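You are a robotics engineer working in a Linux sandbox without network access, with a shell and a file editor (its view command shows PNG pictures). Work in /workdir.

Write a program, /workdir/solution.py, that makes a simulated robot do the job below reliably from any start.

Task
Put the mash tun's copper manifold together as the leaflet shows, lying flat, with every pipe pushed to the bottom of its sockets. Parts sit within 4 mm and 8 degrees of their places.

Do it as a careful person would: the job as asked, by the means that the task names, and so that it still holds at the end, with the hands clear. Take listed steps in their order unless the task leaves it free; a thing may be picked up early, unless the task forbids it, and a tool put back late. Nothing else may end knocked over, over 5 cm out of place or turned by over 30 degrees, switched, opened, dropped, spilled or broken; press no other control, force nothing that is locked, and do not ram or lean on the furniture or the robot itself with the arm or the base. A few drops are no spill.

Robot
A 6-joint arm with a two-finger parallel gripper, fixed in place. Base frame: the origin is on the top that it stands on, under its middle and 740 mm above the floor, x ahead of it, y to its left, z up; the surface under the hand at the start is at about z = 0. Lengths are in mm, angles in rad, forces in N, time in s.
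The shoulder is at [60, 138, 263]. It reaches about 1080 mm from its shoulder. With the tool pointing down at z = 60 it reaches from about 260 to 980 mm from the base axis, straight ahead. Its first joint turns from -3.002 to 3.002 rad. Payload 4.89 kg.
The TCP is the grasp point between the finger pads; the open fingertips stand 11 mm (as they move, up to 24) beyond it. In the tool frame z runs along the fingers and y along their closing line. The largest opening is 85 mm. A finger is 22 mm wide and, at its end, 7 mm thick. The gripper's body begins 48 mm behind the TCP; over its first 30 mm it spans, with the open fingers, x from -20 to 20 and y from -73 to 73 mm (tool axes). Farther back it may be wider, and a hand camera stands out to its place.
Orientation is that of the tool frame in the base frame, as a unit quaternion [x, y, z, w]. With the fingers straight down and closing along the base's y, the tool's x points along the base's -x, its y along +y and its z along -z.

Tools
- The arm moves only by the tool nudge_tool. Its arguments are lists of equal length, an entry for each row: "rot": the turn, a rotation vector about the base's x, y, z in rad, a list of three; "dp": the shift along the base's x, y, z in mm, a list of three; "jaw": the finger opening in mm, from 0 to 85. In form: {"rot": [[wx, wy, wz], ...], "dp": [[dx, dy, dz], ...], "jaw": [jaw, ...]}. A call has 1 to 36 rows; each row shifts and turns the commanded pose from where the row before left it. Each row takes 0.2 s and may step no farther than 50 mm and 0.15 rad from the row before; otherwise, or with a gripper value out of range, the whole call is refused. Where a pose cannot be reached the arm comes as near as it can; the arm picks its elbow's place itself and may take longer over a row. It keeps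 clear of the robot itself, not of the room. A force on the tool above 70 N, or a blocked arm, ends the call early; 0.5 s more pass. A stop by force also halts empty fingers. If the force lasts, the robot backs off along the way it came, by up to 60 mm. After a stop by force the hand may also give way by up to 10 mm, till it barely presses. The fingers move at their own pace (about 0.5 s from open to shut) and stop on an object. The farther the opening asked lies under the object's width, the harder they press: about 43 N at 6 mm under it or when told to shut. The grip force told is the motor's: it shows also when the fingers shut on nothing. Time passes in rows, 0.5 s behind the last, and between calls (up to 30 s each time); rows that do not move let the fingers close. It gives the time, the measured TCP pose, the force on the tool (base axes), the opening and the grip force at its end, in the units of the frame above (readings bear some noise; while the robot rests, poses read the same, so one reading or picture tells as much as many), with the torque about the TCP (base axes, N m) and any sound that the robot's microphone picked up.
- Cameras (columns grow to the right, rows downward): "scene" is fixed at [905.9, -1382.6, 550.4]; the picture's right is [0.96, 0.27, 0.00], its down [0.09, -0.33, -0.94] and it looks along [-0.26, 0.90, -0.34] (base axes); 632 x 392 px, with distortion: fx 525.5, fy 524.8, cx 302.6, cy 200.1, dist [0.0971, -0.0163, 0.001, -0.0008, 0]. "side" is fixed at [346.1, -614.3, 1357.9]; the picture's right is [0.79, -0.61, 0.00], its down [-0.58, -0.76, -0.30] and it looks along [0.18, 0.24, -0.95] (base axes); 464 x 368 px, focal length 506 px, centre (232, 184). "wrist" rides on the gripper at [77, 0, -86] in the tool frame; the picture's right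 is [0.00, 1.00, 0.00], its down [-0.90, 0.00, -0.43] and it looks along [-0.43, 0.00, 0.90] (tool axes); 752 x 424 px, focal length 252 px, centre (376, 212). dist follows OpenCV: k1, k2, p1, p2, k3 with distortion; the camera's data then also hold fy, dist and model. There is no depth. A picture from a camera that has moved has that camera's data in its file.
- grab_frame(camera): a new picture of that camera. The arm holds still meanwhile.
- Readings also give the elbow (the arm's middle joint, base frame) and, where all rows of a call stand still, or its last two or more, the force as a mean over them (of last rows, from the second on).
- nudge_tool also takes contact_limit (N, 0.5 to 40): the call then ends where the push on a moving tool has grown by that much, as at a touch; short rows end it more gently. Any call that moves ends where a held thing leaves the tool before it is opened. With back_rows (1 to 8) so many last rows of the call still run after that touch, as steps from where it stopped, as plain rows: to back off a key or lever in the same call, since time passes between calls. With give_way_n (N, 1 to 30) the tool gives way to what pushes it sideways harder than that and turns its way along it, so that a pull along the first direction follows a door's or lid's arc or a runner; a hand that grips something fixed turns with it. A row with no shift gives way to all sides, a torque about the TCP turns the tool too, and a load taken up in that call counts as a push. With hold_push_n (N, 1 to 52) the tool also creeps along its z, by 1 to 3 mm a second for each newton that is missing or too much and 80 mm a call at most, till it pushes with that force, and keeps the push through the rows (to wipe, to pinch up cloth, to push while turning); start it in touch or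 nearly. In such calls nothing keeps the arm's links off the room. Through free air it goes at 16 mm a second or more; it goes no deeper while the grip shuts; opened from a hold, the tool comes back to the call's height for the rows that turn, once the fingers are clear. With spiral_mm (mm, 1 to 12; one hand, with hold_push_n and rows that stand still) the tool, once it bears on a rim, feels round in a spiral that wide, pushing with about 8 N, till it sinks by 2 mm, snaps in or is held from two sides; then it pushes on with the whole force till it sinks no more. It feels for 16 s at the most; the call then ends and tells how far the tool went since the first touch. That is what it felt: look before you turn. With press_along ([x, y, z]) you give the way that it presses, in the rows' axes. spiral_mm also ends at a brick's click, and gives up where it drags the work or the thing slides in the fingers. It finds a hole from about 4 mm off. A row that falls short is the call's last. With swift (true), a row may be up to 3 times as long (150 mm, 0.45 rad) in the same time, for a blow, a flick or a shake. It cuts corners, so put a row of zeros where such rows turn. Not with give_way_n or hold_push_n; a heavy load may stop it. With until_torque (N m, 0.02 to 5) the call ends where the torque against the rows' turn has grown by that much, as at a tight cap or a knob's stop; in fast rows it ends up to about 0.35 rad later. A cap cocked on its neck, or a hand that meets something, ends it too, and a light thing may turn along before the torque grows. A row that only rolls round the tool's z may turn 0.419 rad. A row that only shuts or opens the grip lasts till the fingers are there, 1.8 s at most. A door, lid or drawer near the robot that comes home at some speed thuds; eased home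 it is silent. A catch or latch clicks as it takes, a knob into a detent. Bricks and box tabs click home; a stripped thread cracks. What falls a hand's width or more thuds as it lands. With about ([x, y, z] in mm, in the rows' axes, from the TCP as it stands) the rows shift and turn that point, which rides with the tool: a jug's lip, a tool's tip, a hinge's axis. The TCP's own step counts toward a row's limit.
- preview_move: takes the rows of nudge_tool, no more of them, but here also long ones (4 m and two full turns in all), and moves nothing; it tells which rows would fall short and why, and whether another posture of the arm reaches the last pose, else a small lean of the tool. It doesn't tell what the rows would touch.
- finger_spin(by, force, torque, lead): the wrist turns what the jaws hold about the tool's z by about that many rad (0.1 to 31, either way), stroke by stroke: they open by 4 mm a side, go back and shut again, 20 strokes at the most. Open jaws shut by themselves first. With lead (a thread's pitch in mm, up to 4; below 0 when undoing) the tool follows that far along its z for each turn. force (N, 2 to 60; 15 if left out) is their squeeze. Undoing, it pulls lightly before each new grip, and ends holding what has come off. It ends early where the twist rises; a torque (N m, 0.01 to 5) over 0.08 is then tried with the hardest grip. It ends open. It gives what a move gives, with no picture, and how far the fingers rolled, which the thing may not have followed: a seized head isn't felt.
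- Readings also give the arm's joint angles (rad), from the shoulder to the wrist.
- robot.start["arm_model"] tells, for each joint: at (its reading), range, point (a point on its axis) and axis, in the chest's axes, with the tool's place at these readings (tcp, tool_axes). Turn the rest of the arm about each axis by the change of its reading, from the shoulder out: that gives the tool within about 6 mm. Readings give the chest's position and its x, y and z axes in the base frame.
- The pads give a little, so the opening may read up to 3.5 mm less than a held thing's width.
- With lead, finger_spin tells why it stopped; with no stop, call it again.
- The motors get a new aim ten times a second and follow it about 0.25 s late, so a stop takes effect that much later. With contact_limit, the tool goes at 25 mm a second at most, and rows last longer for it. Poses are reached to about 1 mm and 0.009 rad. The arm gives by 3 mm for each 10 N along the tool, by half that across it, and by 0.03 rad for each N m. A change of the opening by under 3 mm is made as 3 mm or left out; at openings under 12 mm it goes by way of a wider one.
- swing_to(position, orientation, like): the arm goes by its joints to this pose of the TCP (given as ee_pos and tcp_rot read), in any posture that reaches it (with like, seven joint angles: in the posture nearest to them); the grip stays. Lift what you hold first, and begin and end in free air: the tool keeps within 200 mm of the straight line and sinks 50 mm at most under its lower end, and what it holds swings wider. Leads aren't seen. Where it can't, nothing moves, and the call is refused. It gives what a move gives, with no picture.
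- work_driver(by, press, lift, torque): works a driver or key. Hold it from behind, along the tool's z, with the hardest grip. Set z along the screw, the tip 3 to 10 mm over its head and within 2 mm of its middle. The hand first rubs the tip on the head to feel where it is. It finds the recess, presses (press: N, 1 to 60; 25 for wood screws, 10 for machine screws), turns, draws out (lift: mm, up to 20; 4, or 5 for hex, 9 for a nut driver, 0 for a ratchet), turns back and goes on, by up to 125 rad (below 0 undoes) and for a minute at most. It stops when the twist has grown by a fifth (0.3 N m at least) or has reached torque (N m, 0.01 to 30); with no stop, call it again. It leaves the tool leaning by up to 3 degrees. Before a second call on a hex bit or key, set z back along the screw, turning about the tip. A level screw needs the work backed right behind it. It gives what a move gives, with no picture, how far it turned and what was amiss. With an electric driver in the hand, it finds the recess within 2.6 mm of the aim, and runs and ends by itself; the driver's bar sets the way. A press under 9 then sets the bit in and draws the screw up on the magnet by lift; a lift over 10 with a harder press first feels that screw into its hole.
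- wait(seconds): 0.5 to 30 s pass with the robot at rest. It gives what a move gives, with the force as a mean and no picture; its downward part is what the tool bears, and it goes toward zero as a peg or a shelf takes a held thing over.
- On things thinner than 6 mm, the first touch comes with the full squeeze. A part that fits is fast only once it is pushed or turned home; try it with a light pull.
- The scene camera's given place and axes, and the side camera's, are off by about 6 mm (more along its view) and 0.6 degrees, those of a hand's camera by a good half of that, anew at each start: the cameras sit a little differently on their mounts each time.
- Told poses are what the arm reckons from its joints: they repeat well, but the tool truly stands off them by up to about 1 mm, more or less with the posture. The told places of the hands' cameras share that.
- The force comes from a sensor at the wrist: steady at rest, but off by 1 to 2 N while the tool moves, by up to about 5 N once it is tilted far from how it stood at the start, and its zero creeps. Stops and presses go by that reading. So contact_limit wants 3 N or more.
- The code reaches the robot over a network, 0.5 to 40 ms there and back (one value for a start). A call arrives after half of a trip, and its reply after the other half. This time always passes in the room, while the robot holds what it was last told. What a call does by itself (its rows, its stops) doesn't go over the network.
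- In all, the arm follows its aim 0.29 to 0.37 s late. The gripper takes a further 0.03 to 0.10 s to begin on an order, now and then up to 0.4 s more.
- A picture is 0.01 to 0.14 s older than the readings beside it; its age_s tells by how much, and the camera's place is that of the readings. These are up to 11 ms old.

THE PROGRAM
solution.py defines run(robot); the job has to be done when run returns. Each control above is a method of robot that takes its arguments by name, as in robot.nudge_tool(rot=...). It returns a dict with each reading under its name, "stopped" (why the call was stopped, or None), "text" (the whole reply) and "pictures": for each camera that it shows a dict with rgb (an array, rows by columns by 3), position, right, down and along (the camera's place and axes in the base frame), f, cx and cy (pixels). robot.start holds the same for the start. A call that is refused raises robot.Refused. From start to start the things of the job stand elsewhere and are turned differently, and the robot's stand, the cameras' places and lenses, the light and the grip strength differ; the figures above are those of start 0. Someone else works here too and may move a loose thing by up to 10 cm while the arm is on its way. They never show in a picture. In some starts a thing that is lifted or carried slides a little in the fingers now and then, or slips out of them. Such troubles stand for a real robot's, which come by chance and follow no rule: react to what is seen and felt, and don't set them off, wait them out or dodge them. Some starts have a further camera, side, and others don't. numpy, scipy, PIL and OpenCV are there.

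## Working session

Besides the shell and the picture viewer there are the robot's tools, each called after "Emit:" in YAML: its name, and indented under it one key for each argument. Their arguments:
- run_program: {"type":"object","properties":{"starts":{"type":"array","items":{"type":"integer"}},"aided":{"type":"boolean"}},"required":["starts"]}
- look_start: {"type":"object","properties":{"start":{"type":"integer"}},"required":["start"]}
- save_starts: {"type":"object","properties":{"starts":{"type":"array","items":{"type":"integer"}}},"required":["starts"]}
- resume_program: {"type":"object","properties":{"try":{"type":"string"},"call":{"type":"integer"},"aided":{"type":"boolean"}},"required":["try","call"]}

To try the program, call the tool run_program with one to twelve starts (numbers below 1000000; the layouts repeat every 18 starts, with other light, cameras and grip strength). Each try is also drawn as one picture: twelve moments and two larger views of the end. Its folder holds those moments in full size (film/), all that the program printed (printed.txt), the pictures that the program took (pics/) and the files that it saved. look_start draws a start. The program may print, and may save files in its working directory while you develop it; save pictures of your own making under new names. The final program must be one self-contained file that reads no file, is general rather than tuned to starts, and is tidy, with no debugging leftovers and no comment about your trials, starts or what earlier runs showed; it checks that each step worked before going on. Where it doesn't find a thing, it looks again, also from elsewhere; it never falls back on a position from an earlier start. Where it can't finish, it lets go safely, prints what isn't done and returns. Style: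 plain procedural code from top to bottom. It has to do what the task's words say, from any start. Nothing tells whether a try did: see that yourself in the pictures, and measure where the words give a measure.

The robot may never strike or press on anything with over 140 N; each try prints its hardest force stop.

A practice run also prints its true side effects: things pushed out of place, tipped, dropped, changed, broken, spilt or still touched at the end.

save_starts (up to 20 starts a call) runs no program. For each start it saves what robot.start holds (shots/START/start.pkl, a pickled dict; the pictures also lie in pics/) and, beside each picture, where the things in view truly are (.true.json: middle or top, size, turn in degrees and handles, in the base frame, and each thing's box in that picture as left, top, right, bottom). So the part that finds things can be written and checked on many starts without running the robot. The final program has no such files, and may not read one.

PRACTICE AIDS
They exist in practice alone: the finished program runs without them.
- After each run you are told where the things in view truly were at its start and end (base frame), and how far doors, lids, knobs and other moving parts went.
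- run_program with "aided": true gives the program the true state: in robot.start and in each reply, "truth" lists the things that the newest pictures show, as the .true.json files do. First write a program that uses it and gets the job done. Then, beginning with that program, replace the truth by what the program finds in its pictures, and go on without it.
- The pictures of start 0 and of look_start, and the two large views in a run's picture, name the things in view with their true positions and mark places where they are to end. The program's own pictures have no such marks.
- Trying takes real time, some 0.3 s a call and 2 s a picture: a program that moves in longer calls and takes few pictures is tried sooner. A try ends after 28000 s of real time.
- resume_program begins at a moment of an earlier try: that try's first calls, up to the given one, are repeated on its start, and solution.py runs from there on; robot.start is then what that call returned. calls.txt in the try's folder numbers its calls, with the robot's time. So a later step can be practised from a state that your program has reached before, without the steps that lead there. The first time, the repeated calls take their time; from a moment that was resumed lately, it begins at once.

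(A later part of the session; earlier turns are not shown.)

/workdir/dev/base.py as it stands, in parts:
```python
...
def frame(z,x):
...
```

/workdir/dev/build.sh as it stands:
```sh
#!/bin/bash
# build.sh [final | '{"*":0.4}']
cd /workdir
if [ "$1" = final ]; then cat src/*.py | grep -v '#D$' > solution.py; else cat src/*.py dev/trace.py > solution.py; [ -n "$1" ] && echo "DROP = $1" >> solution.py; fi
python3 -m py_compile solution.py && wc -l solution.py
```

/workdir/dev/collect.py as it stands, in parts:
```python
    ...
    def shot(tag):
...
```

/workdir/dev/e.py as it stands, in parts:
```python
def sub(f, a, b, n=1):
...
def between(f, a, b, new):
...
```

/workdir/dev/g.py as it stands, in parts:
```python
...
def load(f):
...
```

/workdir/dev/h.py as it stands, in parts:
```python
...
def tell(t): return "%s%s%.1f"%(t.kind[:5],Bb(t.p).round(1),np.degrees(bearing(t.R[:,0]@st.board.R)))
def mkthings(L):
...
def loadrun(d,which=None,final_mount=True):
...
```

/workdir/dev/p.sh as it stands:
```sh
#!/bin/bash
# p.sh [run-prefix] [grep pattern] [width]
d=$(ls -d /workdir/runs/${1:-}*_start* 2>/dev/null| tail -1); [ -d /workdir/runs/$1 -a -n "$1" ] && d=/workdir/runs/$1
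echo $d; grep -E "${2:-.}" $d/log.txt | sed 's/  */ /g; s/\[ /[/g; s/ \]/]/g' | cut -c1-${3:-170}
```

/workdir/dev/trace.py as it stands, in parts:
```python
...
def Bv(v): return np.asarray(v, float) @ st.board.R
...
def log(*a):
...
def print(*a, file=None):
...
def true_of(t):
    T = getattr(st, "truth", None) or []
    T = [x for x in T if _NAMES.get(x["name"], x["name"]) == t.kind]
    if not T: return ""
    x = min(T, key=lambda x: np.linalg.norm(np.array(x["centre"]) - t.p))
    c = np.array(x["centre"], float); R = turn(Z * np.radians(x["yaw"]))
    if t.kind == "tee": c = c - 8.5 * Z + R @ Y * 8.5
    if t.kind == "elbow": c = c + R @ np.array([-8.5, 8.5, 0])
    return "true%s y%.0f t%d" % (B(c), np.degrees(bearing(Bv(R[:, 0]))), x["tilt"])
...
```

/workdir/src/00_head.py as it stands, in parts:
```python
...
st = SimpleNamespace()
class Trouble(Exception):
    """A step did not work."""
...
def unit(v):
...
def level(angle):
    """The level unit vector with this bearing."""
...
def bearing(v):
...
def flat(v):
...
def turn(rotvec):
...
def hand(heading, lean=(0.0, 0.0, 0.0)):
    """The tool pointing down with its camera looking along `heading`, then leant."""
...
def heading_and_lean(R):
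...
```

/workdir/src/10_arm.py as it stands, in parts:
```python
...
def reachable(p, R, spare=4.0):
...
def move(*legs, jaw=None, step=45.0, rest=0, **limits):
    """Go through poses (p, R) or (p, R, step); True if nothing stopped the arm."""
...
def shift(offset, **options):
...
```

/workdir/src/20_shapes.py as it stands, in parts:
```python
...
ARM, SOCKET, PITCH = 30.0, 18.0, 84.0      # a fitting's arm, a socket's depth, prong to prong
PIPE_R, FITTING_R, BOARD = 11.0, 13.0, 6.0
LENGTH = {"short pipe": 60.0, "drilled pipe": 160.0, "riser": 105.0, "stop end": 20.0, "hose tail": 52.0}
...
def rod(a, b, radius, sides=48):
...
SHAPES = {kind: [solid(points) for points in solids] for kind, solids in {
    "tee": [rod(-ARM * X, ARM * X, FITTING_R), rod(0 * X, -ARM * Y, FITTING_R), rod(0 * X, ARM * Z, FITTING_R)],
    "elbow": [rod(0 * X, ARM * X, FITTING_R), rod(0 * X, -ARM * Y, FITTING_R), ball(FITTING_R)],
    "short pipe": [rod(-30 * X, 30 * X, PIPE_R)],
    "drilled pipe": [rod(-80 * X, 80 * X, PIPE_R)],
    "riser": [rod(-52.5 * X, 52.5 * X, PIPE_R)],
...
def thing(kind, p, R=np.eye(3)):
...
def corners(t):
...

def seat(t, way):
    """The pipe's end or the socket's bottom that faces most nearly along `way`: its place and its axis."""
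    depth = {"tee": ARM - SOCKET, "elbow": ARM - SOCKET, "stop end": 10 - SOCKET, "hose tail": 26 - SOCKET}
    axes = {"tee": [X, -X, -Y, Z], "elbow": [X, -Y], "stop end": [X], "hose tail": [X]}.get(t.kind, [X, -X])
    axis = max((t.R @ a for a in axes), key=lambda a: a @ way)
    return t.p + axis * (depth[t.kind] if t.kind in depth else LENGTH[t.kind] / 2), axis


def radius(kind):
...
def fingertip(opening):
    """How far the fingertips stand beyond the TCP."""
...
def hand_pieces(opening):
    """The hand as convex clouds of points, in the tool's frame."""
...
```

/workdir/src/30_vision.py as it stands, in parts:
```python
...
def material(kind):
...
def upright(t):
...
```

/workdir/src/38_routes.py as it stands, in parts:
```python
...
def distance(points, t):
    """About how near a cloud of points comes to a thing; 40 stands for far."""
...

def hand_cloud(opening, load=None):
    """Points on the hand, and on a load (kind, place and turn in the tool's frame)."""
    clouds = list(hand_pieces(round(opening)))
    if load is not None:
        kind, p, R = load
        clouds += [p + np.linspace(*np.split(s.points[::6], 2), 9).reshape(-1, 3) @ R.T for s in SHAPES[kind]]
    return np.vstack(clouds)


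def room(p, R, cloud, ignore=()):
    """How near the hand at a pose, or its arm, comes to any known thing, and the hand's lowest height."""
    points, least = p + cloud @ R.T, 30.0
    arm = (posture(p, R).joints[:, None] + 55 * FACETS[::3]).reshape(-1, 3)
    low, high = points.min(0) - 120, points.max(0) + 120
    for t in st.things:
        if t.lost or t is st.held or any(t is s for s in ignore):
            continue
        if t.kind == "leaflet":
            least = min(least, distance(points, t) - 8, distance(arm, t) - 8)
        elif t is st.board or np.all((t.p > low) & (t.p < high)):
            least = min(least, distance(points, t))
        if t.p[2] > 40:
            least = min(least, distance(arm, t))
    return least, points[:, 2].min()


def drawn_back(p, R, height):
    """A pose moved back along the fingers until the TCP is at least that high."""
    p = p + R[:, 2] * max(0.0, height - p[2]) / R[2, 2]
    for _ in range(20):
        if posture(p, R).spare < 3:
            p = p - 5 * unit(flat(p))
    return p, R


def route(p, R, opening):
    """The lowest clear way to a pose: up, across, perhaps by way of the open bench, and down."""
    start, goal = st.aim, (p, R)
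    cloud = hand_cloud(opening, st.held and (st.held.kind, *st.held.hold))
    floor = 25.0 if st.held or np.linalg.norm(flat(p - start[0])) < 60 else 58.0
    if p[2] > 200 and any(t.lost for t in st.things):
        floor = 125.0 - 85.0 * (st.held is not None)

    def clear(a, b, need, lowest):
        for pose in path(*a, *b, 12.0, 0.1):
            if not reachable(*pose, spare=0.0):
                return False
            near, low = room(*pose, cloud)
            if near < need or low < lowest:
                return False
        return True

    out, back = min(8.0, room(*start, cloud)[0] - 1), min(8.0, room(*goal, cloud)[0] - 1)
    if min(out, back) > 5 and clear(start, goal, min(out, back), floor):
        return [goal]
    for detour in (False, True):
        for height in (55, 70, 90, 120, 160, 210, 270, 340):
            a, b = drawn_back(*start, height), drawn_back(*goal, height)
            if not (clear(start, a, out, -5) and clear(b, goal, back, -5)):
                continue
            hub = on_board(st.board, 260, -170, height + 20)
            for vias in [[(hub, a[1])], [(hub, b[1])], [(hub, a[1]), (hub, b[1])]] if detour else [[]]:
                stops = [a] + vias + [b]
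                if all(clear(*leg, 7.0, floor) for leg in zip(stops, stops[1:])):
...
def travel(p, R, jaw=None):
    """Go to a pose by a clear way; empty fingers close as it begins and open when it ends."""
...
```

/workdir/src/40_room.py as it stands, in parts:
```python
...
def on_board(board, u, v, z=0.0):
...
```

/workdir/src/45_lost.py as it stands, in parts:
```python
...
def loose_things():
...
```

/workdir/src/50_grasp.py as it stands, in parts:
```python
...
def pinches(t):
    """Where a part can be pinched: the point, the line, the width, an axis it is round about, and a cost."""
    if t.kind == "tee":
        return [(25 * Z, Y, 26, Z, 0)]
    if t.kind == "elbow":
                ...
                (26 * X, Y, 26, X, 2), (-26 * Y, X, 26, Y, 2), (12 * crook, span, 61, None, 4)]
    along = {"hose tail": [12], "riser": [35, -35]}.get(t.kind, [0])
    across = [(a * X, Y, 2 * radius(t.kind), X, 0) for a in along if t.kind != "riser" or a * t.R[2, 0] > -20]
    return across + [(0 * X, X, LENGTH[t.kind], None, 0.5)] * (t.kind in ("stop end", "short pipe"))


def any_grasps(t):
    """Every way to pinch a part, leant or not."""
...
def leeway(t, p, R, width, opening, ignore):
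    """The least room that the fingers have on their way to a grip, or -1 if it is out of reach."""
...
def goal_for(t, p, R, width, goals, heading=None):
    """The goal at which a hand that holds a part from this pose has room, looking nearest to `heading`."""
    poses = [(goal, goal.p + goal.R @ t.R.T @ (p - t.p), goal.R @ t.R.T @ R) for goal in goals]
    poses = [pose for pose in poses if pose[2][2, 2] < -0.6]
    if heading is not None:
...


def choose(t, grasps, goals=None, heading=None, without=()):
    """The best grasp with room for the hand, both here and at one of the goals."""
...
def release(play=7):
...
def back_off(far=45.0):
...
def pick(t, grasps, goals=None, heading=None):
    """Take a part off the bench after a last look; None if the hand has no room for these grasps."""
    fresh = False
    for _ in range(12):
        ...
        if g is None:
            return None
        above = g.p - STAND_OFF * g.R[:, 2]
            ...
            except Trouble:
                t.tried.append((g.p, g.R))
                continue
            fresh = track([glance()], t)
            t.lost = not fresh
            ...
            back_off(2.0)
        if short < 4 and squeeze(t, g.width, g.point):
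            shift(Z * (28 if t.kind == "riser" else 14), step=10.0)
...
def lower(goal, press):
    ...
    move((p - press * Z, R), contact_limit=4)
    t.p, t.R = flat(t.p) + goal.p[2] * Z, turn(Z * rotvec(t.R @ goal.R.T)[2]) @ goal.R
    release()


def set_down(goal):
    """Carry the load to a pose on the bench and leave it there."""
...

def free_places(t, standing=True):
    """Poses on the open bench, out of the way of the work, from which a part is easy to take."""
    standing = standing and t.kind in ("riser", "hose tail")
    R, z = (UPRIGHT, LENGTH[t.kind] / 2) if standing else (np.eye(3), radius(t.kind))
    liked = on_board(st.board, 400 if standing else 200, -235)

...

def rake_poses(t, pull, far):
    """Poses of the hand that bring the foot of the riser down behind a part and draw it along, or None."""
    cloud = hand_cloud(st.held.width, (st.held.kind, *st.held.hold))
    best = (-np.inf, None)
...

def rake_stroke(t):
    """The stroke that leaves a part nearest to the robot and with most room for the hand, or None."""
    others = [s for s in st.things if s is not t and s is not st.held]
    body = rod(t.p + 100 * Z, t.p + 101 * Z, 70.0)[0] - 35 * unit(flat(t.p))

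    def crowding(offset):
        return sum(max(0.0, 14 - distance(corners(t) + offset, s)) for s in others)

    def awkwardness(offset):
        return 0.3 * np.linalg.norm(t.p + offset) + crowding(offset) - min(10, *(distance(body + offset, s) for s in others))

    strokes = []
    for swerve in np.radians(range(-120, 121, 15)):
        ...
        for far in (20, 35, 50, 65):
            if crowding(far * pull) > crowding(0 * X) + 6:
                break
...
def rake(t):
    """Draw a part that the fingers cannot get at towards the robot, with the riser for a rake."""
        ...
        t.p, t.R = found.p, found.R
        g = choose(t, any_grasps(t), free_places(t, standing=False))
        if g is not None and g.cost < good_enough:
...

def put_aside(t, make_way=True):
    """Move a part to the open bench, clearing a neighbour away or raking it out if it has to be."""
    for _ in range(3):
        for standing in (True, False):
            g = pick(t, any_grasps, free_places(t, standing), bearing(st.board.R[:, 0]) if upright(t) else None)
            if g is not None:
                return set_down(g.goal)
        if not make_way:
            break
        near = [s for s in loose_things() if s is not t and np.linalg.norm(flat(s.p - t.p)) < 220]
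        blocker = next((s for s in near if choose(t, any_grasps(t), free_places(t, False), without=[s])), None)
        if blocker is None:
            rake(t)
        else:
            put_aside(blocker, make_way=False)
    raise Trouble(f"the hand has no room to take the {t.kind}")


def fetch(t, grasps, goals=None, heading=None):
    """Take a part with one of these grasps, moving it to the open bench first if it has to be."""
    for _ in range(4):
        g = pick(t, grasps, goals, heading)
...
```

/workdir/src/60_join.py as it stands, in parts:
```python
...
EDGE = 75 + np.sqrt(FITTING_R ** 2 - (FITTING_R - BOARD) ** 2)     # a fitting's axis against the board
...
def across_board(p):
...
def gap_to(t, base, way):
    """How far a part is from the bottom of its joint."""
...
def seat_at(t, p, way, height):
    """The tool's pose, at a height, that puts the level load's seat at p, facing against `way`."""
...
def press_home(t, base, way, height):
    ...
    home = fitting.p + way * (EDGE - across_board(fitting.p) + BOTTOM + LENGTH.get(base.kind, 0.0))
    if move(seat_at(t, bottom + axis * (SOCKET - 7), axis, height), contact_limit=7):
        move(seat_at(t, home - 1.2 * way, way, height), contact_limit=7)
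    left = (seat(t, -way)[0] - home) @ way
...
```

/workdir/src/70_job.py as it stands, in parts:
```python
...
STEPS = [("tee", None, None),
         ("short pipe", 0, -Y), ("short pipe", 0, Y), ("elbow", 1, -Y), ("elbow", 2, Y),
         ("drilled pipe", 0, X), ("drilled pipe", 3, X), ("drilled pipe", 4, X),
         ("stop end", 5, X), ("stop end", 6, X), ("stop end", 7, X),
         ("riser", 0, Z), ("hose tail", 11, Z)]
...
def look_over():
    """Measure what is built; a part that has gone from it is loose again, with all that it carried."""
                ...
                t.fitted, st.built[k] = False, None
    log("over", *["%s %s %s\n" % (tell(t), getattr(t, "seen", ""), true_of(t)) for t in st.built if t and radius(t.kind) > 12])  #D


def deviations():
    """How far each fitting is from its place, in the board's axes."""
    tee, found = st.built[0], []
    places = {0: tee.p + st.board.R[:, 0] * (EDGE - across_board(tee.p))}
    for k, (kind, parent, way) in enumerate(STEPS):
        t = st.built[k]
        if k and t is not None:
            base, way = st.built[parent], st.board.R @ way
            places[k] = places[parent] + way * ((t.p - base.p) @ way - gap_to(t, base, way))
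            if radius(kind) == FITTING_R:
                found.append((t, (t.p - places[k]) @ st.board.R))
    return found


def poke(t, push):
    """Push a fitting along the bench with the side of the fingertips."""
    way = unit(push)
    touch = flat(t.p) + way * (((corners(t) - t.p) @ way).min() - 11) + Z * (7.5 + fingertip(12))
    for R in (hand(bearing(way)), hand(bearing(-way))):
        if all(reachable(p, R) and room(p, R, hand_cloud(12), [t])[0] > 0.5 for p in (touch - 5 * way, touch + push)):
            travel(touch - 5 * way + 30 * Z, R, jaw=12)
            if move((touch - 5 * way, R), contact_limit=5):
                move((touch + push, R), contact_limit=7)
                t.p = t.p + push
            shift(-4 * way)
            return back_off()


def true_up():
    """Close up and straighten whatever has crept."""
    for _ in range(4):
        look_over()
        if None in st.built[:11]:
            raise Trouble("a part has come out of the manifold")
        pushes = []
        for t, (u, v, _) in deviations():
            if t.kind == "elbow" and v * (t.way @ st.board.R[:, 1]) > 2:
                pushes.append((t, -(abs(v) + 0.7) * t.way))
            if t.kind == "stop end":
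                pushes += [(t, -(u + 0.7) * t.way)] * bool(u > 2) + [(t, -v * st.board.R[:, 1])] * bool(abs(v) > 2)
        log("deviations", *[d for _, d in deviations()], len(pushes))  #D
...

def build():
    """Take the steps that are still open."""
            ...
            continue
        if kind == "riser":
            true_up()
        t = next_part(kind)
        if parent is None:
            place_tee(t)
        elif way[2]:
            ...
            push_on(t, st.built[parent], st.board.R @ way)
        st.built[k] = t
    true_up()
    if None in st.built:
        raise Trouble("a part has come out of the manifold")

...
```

```bash
cd /workdir && dev/p.sh 022_start3 "." 150 | tail -22; dev/p.sh 022_start6 "DROP|found|ruled|SLIP|missed|deviat|pressed|^ stop|will not" 170
```

```text
103.2 #75/22 PRINT Setback: there is no clear way for the hand
103.2 #75/22 PRINT there is no clear way for the hand
104.8 #76/22 STOP stopped in row 1: the force on the tool chang
121.5 #85/25 over tee[92.5 -38.2 13.]90.6 0.73/0.91/-0.0 true[92.8 -37.4 13.5] y90 t0
124.8 #90/28 found again short[91.1 -107.6 11.]103.9 z/pitch 11.0 0 score 0.90 true[92. -107.4 11.] y-166 t90
129.2 #92/29 see short[91.2 -108.1 11.]103.9 0.83/0.89/-0.4 true[92. -107.4 11.] y-166 t90 lean 18 cost 14.6
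135.9 #96/29 PRINT Setback: there is no clear way for the hand
135.9 #96/29 PRINT there is no clear way for the hand
137.5 #97/29 STOP stopped in row 1: the force on the tool chang
154.3 #106/32 over tee[92.8 -37.9 13.]90.5 0.72/0.88/-0.1 true[92.8 -37.4 13.5] y90 t0
157.6 #111/35 found again short[91.2 -108.3 11.]103.6 z/pitch 11.0 0 score 0.90 true[92. -107.4 11.] y-166 t90
161.9 #113/36 see short[91.5 -108.7 11.]103.6 0.84/0.91/-0.5 true[92. -107.4 11.] y-166 t90 lean 18 cost 14.6
168.7 #117/36 PRINT Setback: there is no clear way for the hand
168.7 #117/36 PRINT there is no clear way for the hand
170.3 #118/36 STOP stopped in row 1: the force on the tool chang
187.2 #127/39 over tee[92.6 -38.2 13.]91.0 0.73/0.91/0.0 true[92.8 -37.4 13.5] y90 t0
190.4 #132/42 found again short[91.4 -108.1 11.]104.0 z/pitch 11.0 0 score 0.90 true[92. -107.4 11.] y-166 t90
194.8 #134/43 see short[91.6 -108.7 11.]103.8 0.82/0.91/-0.5 true[92. -107.4 11.] y-166 t90 lean 18 cost 14.6
201.5 #138/43 PRINT Setback: there is no clear way for the hand
201.5 #138/43 PRINT there is no clear way for the hand
203.1 #139/43 STOP stopped in row 1: the force on the tool chang
205.4 #141/43 PRINT Not done. Not fitted: short pipe, short pipe, elbow, elbow, drilled pipe, drilled pipe, drilled pipe, stop end, stop end, stop end
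/workdir/runs/022_start6
 34.0 #22/7 DROP elbow [171.1 -193.3 55.3] v [25.6 -50. 0.]
 38.8 #23/7 SLIP elbow[179.7 -190.9 41.8]-92.8 after 5.8 s dropped
 47.7 #31/10 found again elbow[170.9 -179. 13.]-79.9 z/pitch 13.0 0 score 0.90 true[171.6 -179.6 13.] y-80 t0
 74.1 #50/13 DROP tee [243.3 15.3 90.2] v [-107. -38. 0.]
 77.1 #51/13 SLIP tee[242.8 15.7 50.3]34.1 after 4.1 s dropped
 86.8 #59/16 found again tee[252.5 34.3 13.]11.2 z/pitch 13.0 0 score 0.82 true[252.6 33.3 13.5] y11 t0
149.5 #110/26 DROP short pipe [354.9 -5.8 55.4] v [-43.5 -19.3 0.]
152.7 #111/26 SLIP short[360.3 -10.1 36.6]-39.8 after 4.3 s dropped
173.8 #125/32 found again short[302.5 -130.5 11.]146.6 z/pitch 11.0 0 score 0.90 true[303.3 -131.2 11.] y57 t90
320.9 #244/56 SLIP elbow[117. 75.6 41.7]-6.3 after 6.5 s stopped in row 25: the held thing left the tool; the commanded pose is now the measured one
344.1 #258/62 found again elbow[178.6 63.5 13.]59.9 z/pitch 13.0 0 score 0.88 true[187.4 77.5 13.] y-30 t180
406.5 #301/70 DROP hose tail [351.7 -199.4 55.5] v [60.1 -44.8 0.]
409.9 #302/70 SLIP hose [351.7 -199.2 52.7]169.7 after 4.5 s dropped
429.1 #316/76 found again hose [350.8 -198.4 26.]45.1 z/pitch 26.0 -90 score 0.79 true[351.4 -199.1 26.] y61 t0
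455.1 #335/79 pressed -0.46 F [3.3 -0.1 -0.9] true[86. -37.5 13.5] y90 t0 true[178. -38.8 13.] y89 t90
470.1 #345/80 SLIP drill[7.5 -7.8 71.3]93.5 after 2.7 s stopped in row 5: the held thing left the tool; the commanded pose is now the measured one
486.0 #359/86 found again drill[-0.4 7.7 16.2]90.0 z/pitch 16.2 -1 score 0.88 true[-0.3 7.6 17.] y0 t90
510.8 #378/89 pressed -0.30 F [2. 0.3 -0.3] true[86.9 -123.1 13.] y90 t0 true[178.8 -123. 13.] y-90 t90
539.9 #400/92 pressed -0.44 F [3.5 -0.3 -1.] true[102.9 47.4 13.] y-90 t180 true[177.8 47.5 13.] y-90 t90
588.4 #435/97 pressed -0.49 F [4.9 -0.8 2.7] true[86. -37.5 13.5] y90 t0 true[250.1 -38.7 13.] y90 t90
617.7 #457/100 pressed -0.24 F [3.9 -0.6 0.] true[86.9 -123.1 13.] y90 t0 true[250.2 -122.1 13.] y90 t90
631.8 #467/101 DROP stop end [33.5 -78.3 90.] v [138.1 70. 0.]
635.2 #468/101 SLIP stop [33.3 -78.3 72.6]113.0 after 4.4 s dropped
 stop [250.2 -36.9 13.]179.9 0.85/0.68/-0.3 true[250.8 -38. 13.] y90 t90
 stop [250. -121.5 13.]-179.9 0.79/0.65/-0.5 true[250.2 -122.1 13.] y90 t90
652.7 #484/108 found again stop [-32.8 -197.1 10.]45.1 z/pitch 10.0 -90 score 0.90 true[-32.5 -197.5 10.] y73 t180
672.2 #491/109 DROP riser [259.3 -65.1 137.9] v [-168.3 -91. 1.2]
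675.7 #492/109 SLIP riser[262. -59.8 88.1]60.3 after 4.8 s dropped
 stop [250.4 -37.2 13.]179.9 0.81/0.69/-0.4 true[250.8 -38. 13.] y90 t90
 stop [250.1 -121.7 13.]-179.9 0.77/0.66/-0.4 true[250.2 -122.1 13.] y90 t90
694.9 #506/115 found again riser[327.9 -24.1 53.]45.1 z/pitch 53.0 -90 score 0.65 true[327.8 -24.4 53.] y32 t0
709.7 #514/119 found again riser[327.7 -24.1 52.5]45.1 z/pitch 52.5 -90 score 0.73 true[327.8 -24.4 53.] y32 t0
775.9 #549/128 found again stop [-182.3 -246.4 10.]45.1 z/pitch 10.0 -90 score 0.87 true[-182.3 -247.3 10.] y27 t180
797.3 #556/129 SLIP stop [151.4 -235.4 31.7]176.2 after 7.7 s stopped in row 29: the held thing left the tool; the commanded pose is now the measured one
 stop [250.4 -37. 13.]179.9 0.84/0.68/-0.3 true[250.8 -38. 13.] y90 t90
 stop [250.3 -121.8 13.]-179.9 0.80/0.66/-0.6 true[250.2 -122.1 13.] y90 t90
816.8 #570/135 found again stop [174.3 -237.2 10.]45.1 z/pitch 10.0 -90 score 0.82 true[174.7 -237.5 10.] y-33 t0
873.0 #601/140 pressed 18.00 F [0.4 -0.1 0.7] true[98.2 46.4 18.] y-87 t175 true[267.6 48.3 13.] y91 t90
885.2 #614/142 pressed 12.38 F [1.3 -0.1 0.7] true[95.9 47.2 18.] y-86 t176 true[262. 49.7 14.] y92 t89
897.7 #627/144 pressed 12.25 F [1.3 -0.6 0.5] true[95.9 47.2 18.] y-86 t176 true[262. 51.1 14.] y91 t90
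898.8 #628/144 PRINT Setback: the stop end will not go onto the drilled pipe
 stop [250.7 -35.2 13.]179.9 0.85/0.72/-0.2 true[250.8 -36.6 13.] y91 t90
 stop [250.3 -121.4 13.]-179.9 0.79/0.62/-0.4 true[250.2 -122.1 13.] y90 t90
941.7 #660/151 pressed -1.24 F [0.8 0.1 0.5] true[99. 46.9 17.] y-88 t176 true[249.2 46.9 13.] y-90 t90
 stop [250.4 -35.2 13.]180.0 0.84/0.69/-0.3 true[250.8 -36.6 13.] y91 t90
 stop [250.2 -121.4 13.]-179.9 0.74/0.67/-0.4 true[250.9 -122.8 13.] y90 t90
 stop [248.8 47.2 13.]-179.8 0.87/0.70/-0.3 true[249.2 46.9 13.] y-90 t90
953.9 #669/154 deviations [0.6 -0.8 0.] [-4.3 1.4 0.] [0.5 3. 0.] [0.2 0.8 0.] [-1.2 1.6 0.] 1
 stop [250.5 -35.2 13.]-180.0 0.92/0.68/-0.3 true[250.8 -36.6 13.] y91 t90
 stop [250.4 -121.6 13.]-179.9 0.85/0.70/-0.6 true[250.9 -122.8 13.] y90 t90
 stop [248.9 47.4 13.]-179.8 0.87/0.73/-0.3 true[249.2 46.9 13.] y-90 t90
962.6 #675/157 deviations [0.5 -0.9 0.] [-4.1 1.5 0.] [0.5 2.8 0.] [0.4 0.3 0.] [-1. 1.5 0.] 1
 stop [250.6 -35.3 13.]-180.0 0.87/0.67/-0.3 true[250.8 -36.6 13.] y91 t90
 stop [250.5 -121.6 13.]-179.9 0.86/0.66/-0.6 true[250.9 -122.8 13.] y90 t90
 stop [249. 47.4 13.]-179.9 0.88/0.75/-0.3 true[249.2 46.9 13.] y-90 t90
971.4 #681/160 deviations [0.5 -0.9 0.] [-4.5 1.7 0.] [0.6 2.9 0.] [0.6 0.6 0.] [-0.9 1.8 0.] 1
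 stop [250.7 -35.3 13.]-179.9 0.92/0.66/-0.4 true[250.8 -36.6 13.] y91 t90
 stop [250.4 -121.5 13.]-179.8 0.79/0.67/-0.6 true[250.9 -122.8 13.] y90 t90
 stop [249.1 47.3 13.]-179.9 0.89/0.74/-0.4 true[249.2 46.9 13.] y-90 t90
980.2 #687/163 deviations [0.5 -0.5 0.] [-3.9 2.2 0.] [0.8 3.1 0.] [0.5 0.8 0.] [-0.9 1.8 0.] 2
 stop [250.6 -35.4 13.]-179.9 0.86/0.70/-0.2 true[250.8 -36.6 13.] y91 t90
 stop [250.5 -121.8 13.]-179.9 0.87/0.65/-0.6 true[250.9 -122.8 13.] y90 t90
 stop [249.1 47.2 13.]-179.9 0.89/0.75/-0.3 true[249.2 46.9 13.] y-90 t90
1022.4 #714/169 SLIP hose [177.2 -122.6 133.3]37.1 after 3.1 s stopped in row 8: the held thing left the tool; the commanded pose is now the measured one
 stop [250.6 -35.4 13.]-179.9 0.88/0.66/-0.3 true[250.8 -36.6 13.] y91 t90
 stop [250.3 -118. 13.]-179.9 0.68/0.79/-0.1 true[250.9 -117.2 13.] y92 t90
 stop [251.8 46.5 13.]-179.9 0.88/0.78/-0.4 true[252.8 46.2 13.] y-90 t90
1037.6 #728/175 found again hose [207.8 -141.2 22.6]-84.6 z/pitch 22.6 -25 score 0.77 true[208.5 -141.3 23.] y-111 t67
 stop [250.5 -35.4 13.]-179.8 0.89/0.66/-0.4 true[250.8 -36.6 13.] y91 t90
 stop [250.3 -116.8 13.]-179.8 0.78/0.68/-0.4 true[250.9 -117.2 13.] y92 t90
 stop [252.1 46.5 13.]-179.9 0.89/0.72/-0.4 true[252.8 46.2 13.] y-90 t90
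1092.0 #761/182 deviations [0.3 -0.9 0.] [0.7 0.7 0.] [0.6 2.4 0.] [0.5 5. 0.] [2.1 0.3 0.] [-0.1 -0.5 -1.2] 3
 stop [250.6 -35.4 13.]-179.8 0.81/0.63/-0.4 true[250.8 -36.6 13.] y91 t90
 stop [250.4 -117. 13.]-179.8 0.83/0.64/-0.5 true[250.9 -117.2 13.] y92 t90
 stop [252. 46.6 13.]-180.0 0.88/0.68/-0.4 true[252.8 46.2 13.] y-90 t90
1100.9 #767/185 deviations [0.4 -0.9 0.] [0.5 1. 0.] [0.7 2.6 0.] [0.5 5. 0.] [2.1 0.6 0.] [-0.2 -0.5 -0.6] 3
 stop [250.7 -35.3 13.]-179.8 0.88/0.67/-0.4 true[250.8 -36.6 13.] y91 t90
 stop [250.5 -117.3 13.]-179.7 0.85/0.63/-0.5 true[250.9 -117.2 13.] y92 t90
 stop [252.1 46.6 13.]-180.0 0.85/0.72/-0.4 true[252.8 46.2 13.] y-90 t90
1109.8 #773/188 deviations [0.5 -1. 0.] [0.7 1.1 0.] [0.8 2.6 0.] [0.7 4.7 0.] [2.1 0.6 0.] [-0.1 -0.3 -0.8] 3
 stop [250.8 -35.5 13.]-179.8 0.87/0.65/-0.4 true[250.8 -36.6 13.] y91 t90
 stop [250.5 -117.2 13.]-179.7 0.83/0.64/-0.5 true[250.9 -117.2 13.] y92 t90
 stop [252.1 46.6 13.]-180.0 0.90/0.74/-0.4 true[252.8 46.2 13.] y-90 t90
1118.7 #779/191 deviations [0.3 -1.2 0.] [0.5 0.8 0.] [0.8 2.2 0.] [0.6 4.4 0.] [2.2 0.2 0.] [-0.3 -0.7 -0.7] 3
 stop [250.6 -35.6 13.]-179.8 0.88/0.66/-0.3 true[250.8 -36.6 13.] y91 t90
 stop [250.6 -117.1 13.]-179.6 0.84/0.66/-0.6 true[250.9 -117.2 13.] y92 t90
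 stop [251.9 46.4 13.]180.0 0.90/0.74/-0.4 true[252.8 46.2 13.] y-90 t90
```

```bash
cd /workdir && cat > tmp/t16.py <<'E'
exec(open('/workdir/dev/h.py').read())
B=Bb
views,D=loadrun('022_start6',which=[109]); st.things=mkthings(views[0].shot['things'])
for t in st.things:
    b=B(t.p)
    t.fitted = 70<b[0]<260 and -130<b[1]<60 and material(t.kind)=='copper'
t=[t for t in st.things if t.kind=='stop end' and not t.fitted][0]; print(tell(t),t.R.round(1),[tell(s) for s in loose_things()])
F=free_places(t); print([tell(f) for f in F])
G=[g for g in any_grasps(t) if reachable(g.p,g.R,3) and g.R[2,2]>-0.8]
print(len(G)); n=0
for g in G:
    l=leeway(t,g.p,g.R,g.width,g.width+7,[t])
    if l>=1:
        n+=1
        if n%6==0: print(l,np.degrees(heading_and_lean(g.R)[0])+45,g.R[2,2],[round((f.R@t.R.T@g.R)[2,2],2) for f in F[:2]])
print(n)
E
python3 tmp/t16.py | cut -c1-250 | head -30
```

```text
stop [ -32.8 -197.1   10. ]45.1 [[ 0.  0.  1.]
 [ 0.  1.  0.]
 [-1.  0.  0.]] ['stop [ -32.8 -197.1   10. ]45.1', 'riser[496.   63.5  58.5]45.1', 'hose [ 350.8 -198.4   26. ]45.1']
['stop [ 200. -235.   13.]-124.8', 'stop [ 200. -235.   13.]-94.8', 'stop [ 200. -235.   13.]-154.8', 'stop [ 200. -235.   13.]-64.8', 'stop [ 200. -235.   13.]175.2', 'stop [ 150. -235.   13.]-123.8', 'stop [ 150. -235.   13.]-93.8', 'stop [ 150. -2
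475
1.7449377754936322 -5.0 -0.7660444431189781 [np.float64(-0.41), np.float64(-0.41)]
1.7449377754936215 -45.0 -0.7660444431189781 [np.float64(0.0), np.float64(0.0)]
1.7449377754936268 -74.99999999999999 -0.7660444431189781 [np.float64(-0.32), np.float64(-0.32)]
1.7449377754936268 -105.0 -0.7660444431189781 [np.float64(-0.56), np.float64(-0.56)]
1.7449377754936215 135.00000000000003 -0.7660444431189781 [np.float64(-0.0), np.float64(-0.0)]
1.7449377754936268 105.0 -0.7660444431189781 [np.float64(0.32), np.float64(0.32)]
1.7449377754936322 75.00000000000003 -0.7660444431189781 [np.float64(0.56), np.float64(0.56)]
44
```

```bash
cd /workdir && cat > tmp/ed.py <<'E'
exec(open('/workdir/dev/e.py').read())
f='src/50_grasp.py'
between(f,'    along = {"hose tail": [12]','    return across + ','''    along = {"hose tail": [12], "stop end": [0], "short pipe": [0, 15, -15]}.get(t.kind, [0, 35, -35])
    if t.kind == "riser" and upright(t):
        along = [35 * np.sign(t.R[2, 0])]
    across = [(a * X, Y, 2 * radius(t.kind), X, 0.02 * abs(a)) for a in along]
''')
between(f,'    poses = [(goal, goal.p + goal.R','    poses = [pose for pose in poses if','''    if t.kind in LENGTH:                         # a round part may lie with any side up
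        roll = turn(-X * (np.pi / 2 + bearing((R[:, 2] @ t.R)[1:])))
        goals = [goal if upright(goal) else thing(t.kind, goal.p, goal.R @ roll) for goal in goals]
    poses = [(goal, goal.p + goal.R @ t.R.T @ (p - t.p), goal.R @ t.R.T @ R) for goal in goals]
''')
sub(f,'''@ goal.R
    release()''','''@ goal.R
    if t.kind in LENGTH and not upright(t):
        t.R = turn(Z * bearing(t.R[:, 0]))
    release()''')
sub(f,'''def free_places(t, standing=True):
    """Poses on the open bench, out of the way of the work, from which a part is easy to take."""
    standing = standing and t.kind in ("riser", "hose tail")
''','''def free_places(t, righted=True):
    """Poses on the open bench, out of the way of the work, from which a part is easy to take."""
    standing = t.kind in ("riser", "hose tail") if righted else upright(t)
''')
sub(f,'''        if short < 4 and squeeze''','''        t.tried.append((g.p, g.R))
        if short < 4 and squeeze''')
sub(f,'''  #D
        t.tried.append((g.p, g.R))
''','''  #D
''')
between(f,'def rake_stroke(t):','    strokes = []','''def rake_stroke(t):
    """The stroke that leaves a part nearest to the robot and with most room for the hand, or None."""
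    body = rod(t.p + 100 * Z, t.p + 101 * Z, 70.0)[0] - 35 * unit(flat(t.p))

    def awkwardness(offset):
        body_room = min(distance(body + offset, s) for s in st.things if s.kind == "leaflet" or s is st.board)
        return 0.3 * np.linalg.norm(t.p + offset) + crowding(t, offset) - min(10, body_room)

''')
sub(f,'if crowding(far * pull) > crowding(0 * X) + 6:','if crowding(t, far * pull) > crowding(t, 0 * X) + 6:')
sub(f,'def rake_poses(t, pull, far):','''def crowding(t, offset):
    """How closely other things would hem a part in if it were moved by an offset."""
    others = [s for s in st.things if s is not t and s is not st.held and not s.lost]
    return sum(max(0.0, 14 - distance(outside(t) + offset, s)) for s in others)


def drag(t):
    """Draw a part clear of what hems it in, with the fingertips pressed on top of it."""
    middle = t.p + t.R @ (5 * (X - Y)) * (t.kind == "elbow")
    top = flat(middle) + Z * (corners(t)[:, 2].max() + fingertip(12))
    ways = [level(angle) for angle in np.radians(range(0, 360, 15))]
    for way in sorted(ways, key=lambda way: crowding(t, 5 * way) + crowding(t, 15 * way))[:8]:
        for R in (hand(bearing(way)), hand(bearing(-way))):
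            if all(reachable(p, R) and room(p, R, hand_cloud(12), [t])[0] > -1 for p in (top, top + 12 * way)):
                travel(top - 7 * way + 12 * Z, R, jaw=12)
                move((top - 7 * way - 8 * Z, R), step=1.5, contact_limit=3)
                shift(20 * way, step=3.0, contact_limit=15)
                log("dragged", tell(t), Bv(way), Bv(st.reply["contact_force"]))  #D
                t.lost = True
                return back_off()


def rake_poses(t, pull, far):''')
sub(f,'free_places(t, standing=False)','free_places(t, righted=False)')
between(f,'def put_aside(','def fetch(','''def put_aside(t, make_way=True):
    """Move a part to the open bench, first moving a neighbour or the part itself if the hand lacks room."""
    for _ in range(5):
        for righted in (True, False):
            g = pick(t, any_grasps, free_places(t, righted), bearing(st.board.R[:, 0]) if upright(t) else None)
            if g is not None:
                return set_down(g.goal)
        if not make_way:
            break
        near = [s for s in loose_things() if s is not t and np.linalg.norm(flat(s.p - t.p)) < 220]
        blocker = next((s for s in near if choose(t, any_grasps(t), free_places(t, False), without=[s])), None)
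        if blocker is not None:
            put_aside(blocker, make_way=False)
        elif np.linalg.norm(t.p) > 930 or any(distance(corners(t), s) < 40 for s in st.things if s.kind == "leaflet"):
            rake(t)
        else:
            drag(t)
    raise Trouble(f"the hand has no room to take the {t.kind}")


''')
sub('src/20_shapes.py','''def seat(t, way):''','''def outside(t):
    """Points all over a part."""
    return t.p + np.vstack([np.linspace(*np.split(s.points[::6], 2), 9).reshape(-1, 3) for s in SHAPES[t.kind]]) @ t.R.T


def seat(t, way):''')
f='src/38_routes.py'
between(f,'def hand_cloud(','def room(','''def hand_cloud(opening, load=None):
    """Points on the hand, and on what it holds, in the tool's frame."""
    return np.vstack(hand_pieces(round(opening)) + ([outside(thing(load.kind, *load.hold))] if load else []))


''')
sub(f,'cloud = hand_cloud(opening, st.held and (st.held.kind, *st.held.hold))','cloud = hand_cloud(opening, st.held)')
sub('src/50_grasp.py','hand_cloud(st.held.width, (st.held.kind, *st.held.hold))','hand_cloud(st.held.width, st.held)')
between(f,'def drawn_back(','    for _ in range(20)','''def drawn_back(p, R, height, plumb):
    """A pose moved back along the fingers, or straight up, until the TCP is at least that high."""
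    p = p + max(0.0, height - p[2]) * (Z if plumb else R[:, 2] / R[2, 2])
''')
between(f,'    for detour in (False, True):','    return None','''    for slack, detour in product((0.0, 4.0), (False, True)):
        for height, plumb in product((55, 70, 90, 120, 160, 210, 270, 340), (bool(st.held), not st.held)):
            a, b = drawn_back(*start, height, plumb), drawn_back(*goal, height, plumb)
            if not (clear(start, a, out - slack, -5) and clear(b, goal, back - slack, -5)):
                continue
            hub = on_board(st.board, 260, -170, height + 20)
            for vias in [[(hub, a[1])], [(hub, b[1])], [(hub, a[1]), (hub, b[1])]] if detour else [[]]:
                stops = [a] + vias + [b]
                if all(clear(*leg, 7.0 - slack, floor) for leg in zip(stops, stops[1:])):
                    first = [(*a, 20.0)] if np.linalg.norm(a[0] - start[0]) > 0.5 else []
                    return first + stops[1:] + ([(*goal, 20.0)] if np.linalg.norm(b[0] - p) > 0.5 else [])
''')
f='src/60_join.py'
sub(f,'''axis, height), contact_limit=7):
        move(seat_at(t, home - 1.2 * way, way, height), contact_limit=7)''','''axis, height), step=1.5, contact_limit=7):
        move(seat_at(t, home - 1.2 * way, way, height), step=2.5, contact_limit=7)''')
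f='src/70_job.py'
between(f,'def deviations():','def build():','''def deviations():
    """How far each fitting is from its place, in the board's axes."""
    U, V = st.board.R[:, 0], st.board.R[:, 1]
    tee, elbows = st.built[0], st.built[3:5]
    middle = np.median([tee.p @ V] + [(t.p - PITCH * t.way) @ V for t in elbows])
    places = [tee.p + U * (EDGE - across_board(tee.p)) + V * (middle - tee.p @ V)]
    for t, (kind, parent, way) in zip(st.built[1:], STEPS[1:]):
        if t is not None:
            base = st.built[parent]
            places.append(places[parent] + t.way * ((t.p - base.p) @ t.way - gap_to(t, base, t.way)))
    return [(t, (t.p - p) @ st.board.R) for t, p in zip(st.built, places) if radius(t.kind) == FITTING_R]


def poke(t, push):
    """Push a fitting along the bench with the side of the fingertips; False if they have no room."""
    way = unit(push)
    height = 13.0 if way @ st.board.R[:, 0] > 0.5 else 7.5
    touch = flat(t.p) + way * (((corners(t) - t.p) @ way).min() - 11) + Z * (height + fingertip(12))
    ready = touch - 5 * way
    for R in (hand(bearing(way)), hand(bearing(-way))):
        if all(reachable(p, R) and room(p, R, hand_cloud(12), [t])[0] > 0 for p in (ready, touch)):
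            travel(ready + 30 * Z, R, jaw=12)
            if move((ready, R), contact_limit=5):
                move((touch + push, R), step=1.5, contact_limit=6)
                t.p = t.p + push
            log("poked", tell(t), Bv(push), Bv(st.reply["contact_force"]), true_of(t))  #D
            shift(-4 * way)
            back_off()
            return True
    return False


def true_up():
    """Close up and straighten whatever has crept."""
    U, V = st.board.R[:, 0], st.board.R[:, 1]
    look_over()
    for _ in range(4):
        if None in st.built[:11]:
            return
        pushes = []
        for t, (u, v, _) in deviations():
            if t.kind == "elbow" and v * (t.way @ V) > 2:
                pushes.append((t, -(abs(v) + 0.7) * t.way))
            if t.kind == "elbow" and u < -2.5:                       # it has ridden up the board's edge
                pushes.append((t, (1 - u) * U))
            if t.kind == "stop end" and u > 2:
                pushes.append((t, -(u + 0.7) * U))
            if t.kind == "stop end" and abs(v) > 2.5:
                pushes.append((t, -v * V))
        log("deviations", *[d for _, d in deviations()], len(pushes))  #D
        if not any([poke(t, push) for t, push in pushes]):
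            return
        look_over()


''')
sub(f,'''        if kind == "riser":
            true_up()
''','''        if kind == "riser":
            true_up()
        if None in st.built[:k]:
            break
''')
sub(f,'''        st.built[k] = t
    true_up()
''','''        st.built[k] = t
    else:
        true_up()
''')
sub(f,'''*["%s %s %s\\n" % (tell(t), getattr(t, "seen", ""), true_of(t)) for t in st.built if t and radius(t.kind) > 12])''','''*["%s %s %s;" % (tell(t), getattr(t, "seen", ""), true_of(t)) for t in st.built if t and radius(t.kind) > 12])''')
sub('dev/trace.py','''    if t.kind == "elbow": c = c + R @ np.array([-8.5, 8.5, 0])''','''    if t.kind == "elbow": c = c + t.R @ np.array([-8.5, 8.5, 0])''')
E
python3 tmp/ed.py; dev/build.sh '{"*":0.7}'; python3 tmp/t15.py | head -5; python3 tmp/t7.py 1,17; grep -n "PITCH" src/*.py
```

```text
1643 solution.py
    riser[ 744. -331.   11.]47.0True NONE 0.1s
    riser[ 744. -331.   11.]47.0False NONE 0.1s
    riser[ 300. -200.   11.]-0.0True cost 13.2 lean 40 head 0 w22 o33 spare 237 -> [ 400. -235.   52.] lean 50 dir -112 1.3s
    riser[ 300. -200.   11.]90.0True cost 13.2 lean 40 head 90 w22 o33 spare 271 -> [ 400. -235.   52.] lean 50 dir -112 2.2s
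    riser[ 300. -200.   11.]180.0True cost 13.2 lean 40 head 0 w22 o33 spare 76 -> [ 400. -235.   52.] lean 50 dir -112 1.2s
1
    elbow[485.6 219.5  13. ]19.0 NONE 0.2s
      w/o riser NONE 0.2s
      riser cost 3.3 lean 15 head 35 w22 o33 spare 17 route 1 0.2s
stroke -88.90737754038399 65 [483.52 197.51  88.96]
     lean 41 dir 68 head -10 spare 17 route 3 1.2s
    elbow[486.6 162.7  13. ]19.0 cost 20.2 lean 20 head 109 w26 o37 spare 10 route 3 0.3s
stroke -121.56773705508581 35 [493.21 166.    99.26]
     lean 38 dir 73 head 97 spare 9 route 1 0.9s
    elbow[469.5 134.8  13. ]19.0 cost 20.8 lean 21 head 108 w26 o37 spare 32 route 3 0.5s
no stroke
17
    elbow[481.6 174.   13. ]107.2 NONE 0.4s
      w/o riser NONE 0.5s
      riser cost 2.1 lean 8 head 45 w22 o33 spare 33 route 1 0.3s
stroke -89.51956026798734 50 [480.27 180.1   95.64]
     lean 32 dir 76 head -17 spare 46 route 1 1.2s
    elbow[482.  129.2  13. ]107.2 cost 14.8 lean 13 head 17 w26 o33 spare 5 route 3 0.6s
src/20_shapes.py:3:ARM, SOCKET, PITCH = 30.0, 18.0, 84.0      # a fitting's arm, a socket's depth, prong to prong
src/70_job.py:60:    middle = np.median([tee.p @ V] + [(t.p - PITCH * t.way) @ V for t in elbows])
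```

Emit:
run_program:
  starts: [3,12]
  aided: true

```text
start 3: the program ran to its end; ended at 649 s after 488 calls; force stops 0; side effects: none; picture: runs/023_start3/film.png
truly, at the start (base frame, mm): four-way tee middle [587.0, -218.0, 22.0], turned -27.0 degrees; drilled pipe middle [450.0, -37.0, 17.0], turned -45.0 degrees; stop end middle [364.0, -123.0, 19.0], turned -45.0 degrees; drilled pipe middle [485.0, -72.0, 17.0], turned -45.0 degrees; stop end middle [400.0, -159.0, 19.0], turned -45.0 degrees; drilled pipe middle [521.0, -108.0, 17.0], turned -45.0 degrees; stop end middle [435.0, -194.0, 19.0], turned -45.0 degrees; short pipe middle [781.0, -350.0, 17.0], turned 45.0 degrees; elbow middle [708.0, -519.0, 13.0], turned 63.0 degrees; short pipe middle [816.0, -315.0, 17.0], turned 45.0 degrees; elbow middle [618.0, -320.0, 13.0], turned 96.0 degrees; riser pipe middle [881.0, -380.0, 59.0], turned -45.0 degrees; hose tail middle [748.0, -449.0, 26.0], turned -153.0 degrees; leaflet middle [748.0, -54.0, 133.0], turned -44.0 degrees; grist tray middle [309.0, -9.0, 20.0], turned -45.0 degrees
truly, at the end (base frame, mm): four-way tee middle [524.0, -168.0, 22.0], turned 45.0 degrees; drilled pipe middle [645.0, -166.0, 12.0], turned 45.0 degrees; stop end middle [355.0, -275.0, 10.0], turned -38.0 degrees; drilled pipe middle [524.0, -287.0, 12.0], turned -135.0 degrees; stop end middle [497.0, -485.0, 14.0], turned 90.0 degrees; drilled pipe middle [584.0, -227.0, 12.0], turned -134.0 degrees; stop end middle [457.0, -382.0, 14.0], turned 95.0 degrees; short pipe middle [489.0, -192.0, 13.0], turned -45.0 degrees; elbow middle [579.0, -113.0, 13.0], turned -45.0 degrees; short pipe middle [549.0, -131.0, 13.0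], turned -46.0 degrees; elbow middle [470.0, -222.0, 13.0], turned 44.0 degrees; riser pipe middle [881.0, -380.0, 59.0], turned -45.0 degrees; hose tail middle [748.0, -449.0, 26.0], turned -153.0 degrees; grist tray middle [309.0, -9.0, 20.0], turned -45.0 degrees; crank middle [241.0, 63.0, 11.0], turned 45.0 degrees; fluted roller middle [344.0, 145.0, 23.0], turned -135.0 degrees
Setback: the tee slipped out of the fingers
Setback: the elbow slipped out of the fingers
Setback: the drilled pipe slipped out of the fingers
Setback: the drilled pipe slipped out of the fingers
Setback: the stop end slipped out of the fingers
Setback: the stop end slipped out of the fingers
Setback: the stop end slipped out of the fingers
Setback: the stop end will not go onto the drilled pipe
Setback: the stop end will not go onto the drilled pipe
Not done. Not fitted: stop end, stop end, stop end, riser, hose tail - out of place: none

start 12: the program ran to its end; ended at 1132 s after 804 calls; force stops 0; side effects: none; picture: runs/023_start12/film.png
truly, at the start (base frame, mm): four-way tee middle [628.0, -409.0, 22.0], turned -25.0 degrees; drilled pipe middle [485.0, -1.0, 17.0], turned -45.0 degrees; stop end middle [400.0, -88.0, 19.0], turned -45.0 degrees; drilled pipe middle [521.0, -37.0, 17.0], turned -45.0 degrees; stop end middle [435.0, -123.0, 19.0], turned -45.0 degrees; drilled pipe middle [556.0, -72.0, 17.0], turned -45.0 degrees; stop end middle [470.0, -159.0, 19.0], turned -45.0 degrees; short pipe middle [816.0, -315.0, 17.0], turned 45.0 degrees; elbow middle [651.0, -133.0, 13.0], turned 139.0 degrees; short pipe middle [852.0, -280.0, 17.0], turned 45.0 degrees; elbow middle [901.0, -484.0, 13.0], turned 48.0 degrees; riser pipe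 middle [916.0, -345.0, 59.0], turned -45.0 degrees; hose tail middle [780.0, -579.0, 26.0], turned 86.0 degrees
truly, at the end (base frame, mm): four-way tee middle [564.0, -129.0, 22.0], turned 45.0 degrees; drilled pipe middle [562.0, -248.0, 13.0], turned -135.0 degrees; stop end middle [733.0, -179.0, 13.0], turned 45.0 degrees; drilled pipe middle [623.0, -188.0, 13.0], turned 45.0 degrees; stop end middle [674.0, -239.0, 13.0], turned 45.0 degrees; drilled pipe middle [682.0, -128.0, 13.0], turned -135.0 degrees; stop end middle [613.0, -299.0, 13.0], turned 45.0 degrees; short pipe middle [528.0, -153.0, 13.0], turned -46.0 degrees; elbow middle [510.0, -182.0, 13.0], turned 43.0 degrees; short pipe middle [587.0, -93.0, 13.0], turned 135.0 degrees; elbow middle [617.0, -75.0, 13.0], turned -45.0 degrees; riser pipe middle [558.0, -122.0, 78.0], turned 51.0 degrees; hose tail middle [557.0, -123.0, 138.0], turned 47.0 degrees; leaflet middle [847.0, -62.0, 133.0], turned -42.0 degrees; grist tray middle [345.0, 27.0, 20.0], turned -45.0 degrees
Setback: the elbow slipped out of the fingers
Setback: the tee slipped out of the fingers
Setback: the short pipe slipped out of the fingers
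Setback: the short pipe slipped out of the fingers
Setback: the elbow slipped out of the fingers
Setback: the drilled pipe slipped out of the fingers
Setback: the drilled pipe slipped out of the fingers
Setback: the arm was stopped on its way
Setback: the stop end slipped out of the fingers
Setback: the stop end slipped out of the fingers
Setback: the stop end will not go onto the drilled pipe
Setback: the riser slipped out of the fingers
Setback: the hose tail slipped out of the fingers
The manifold is together.
```

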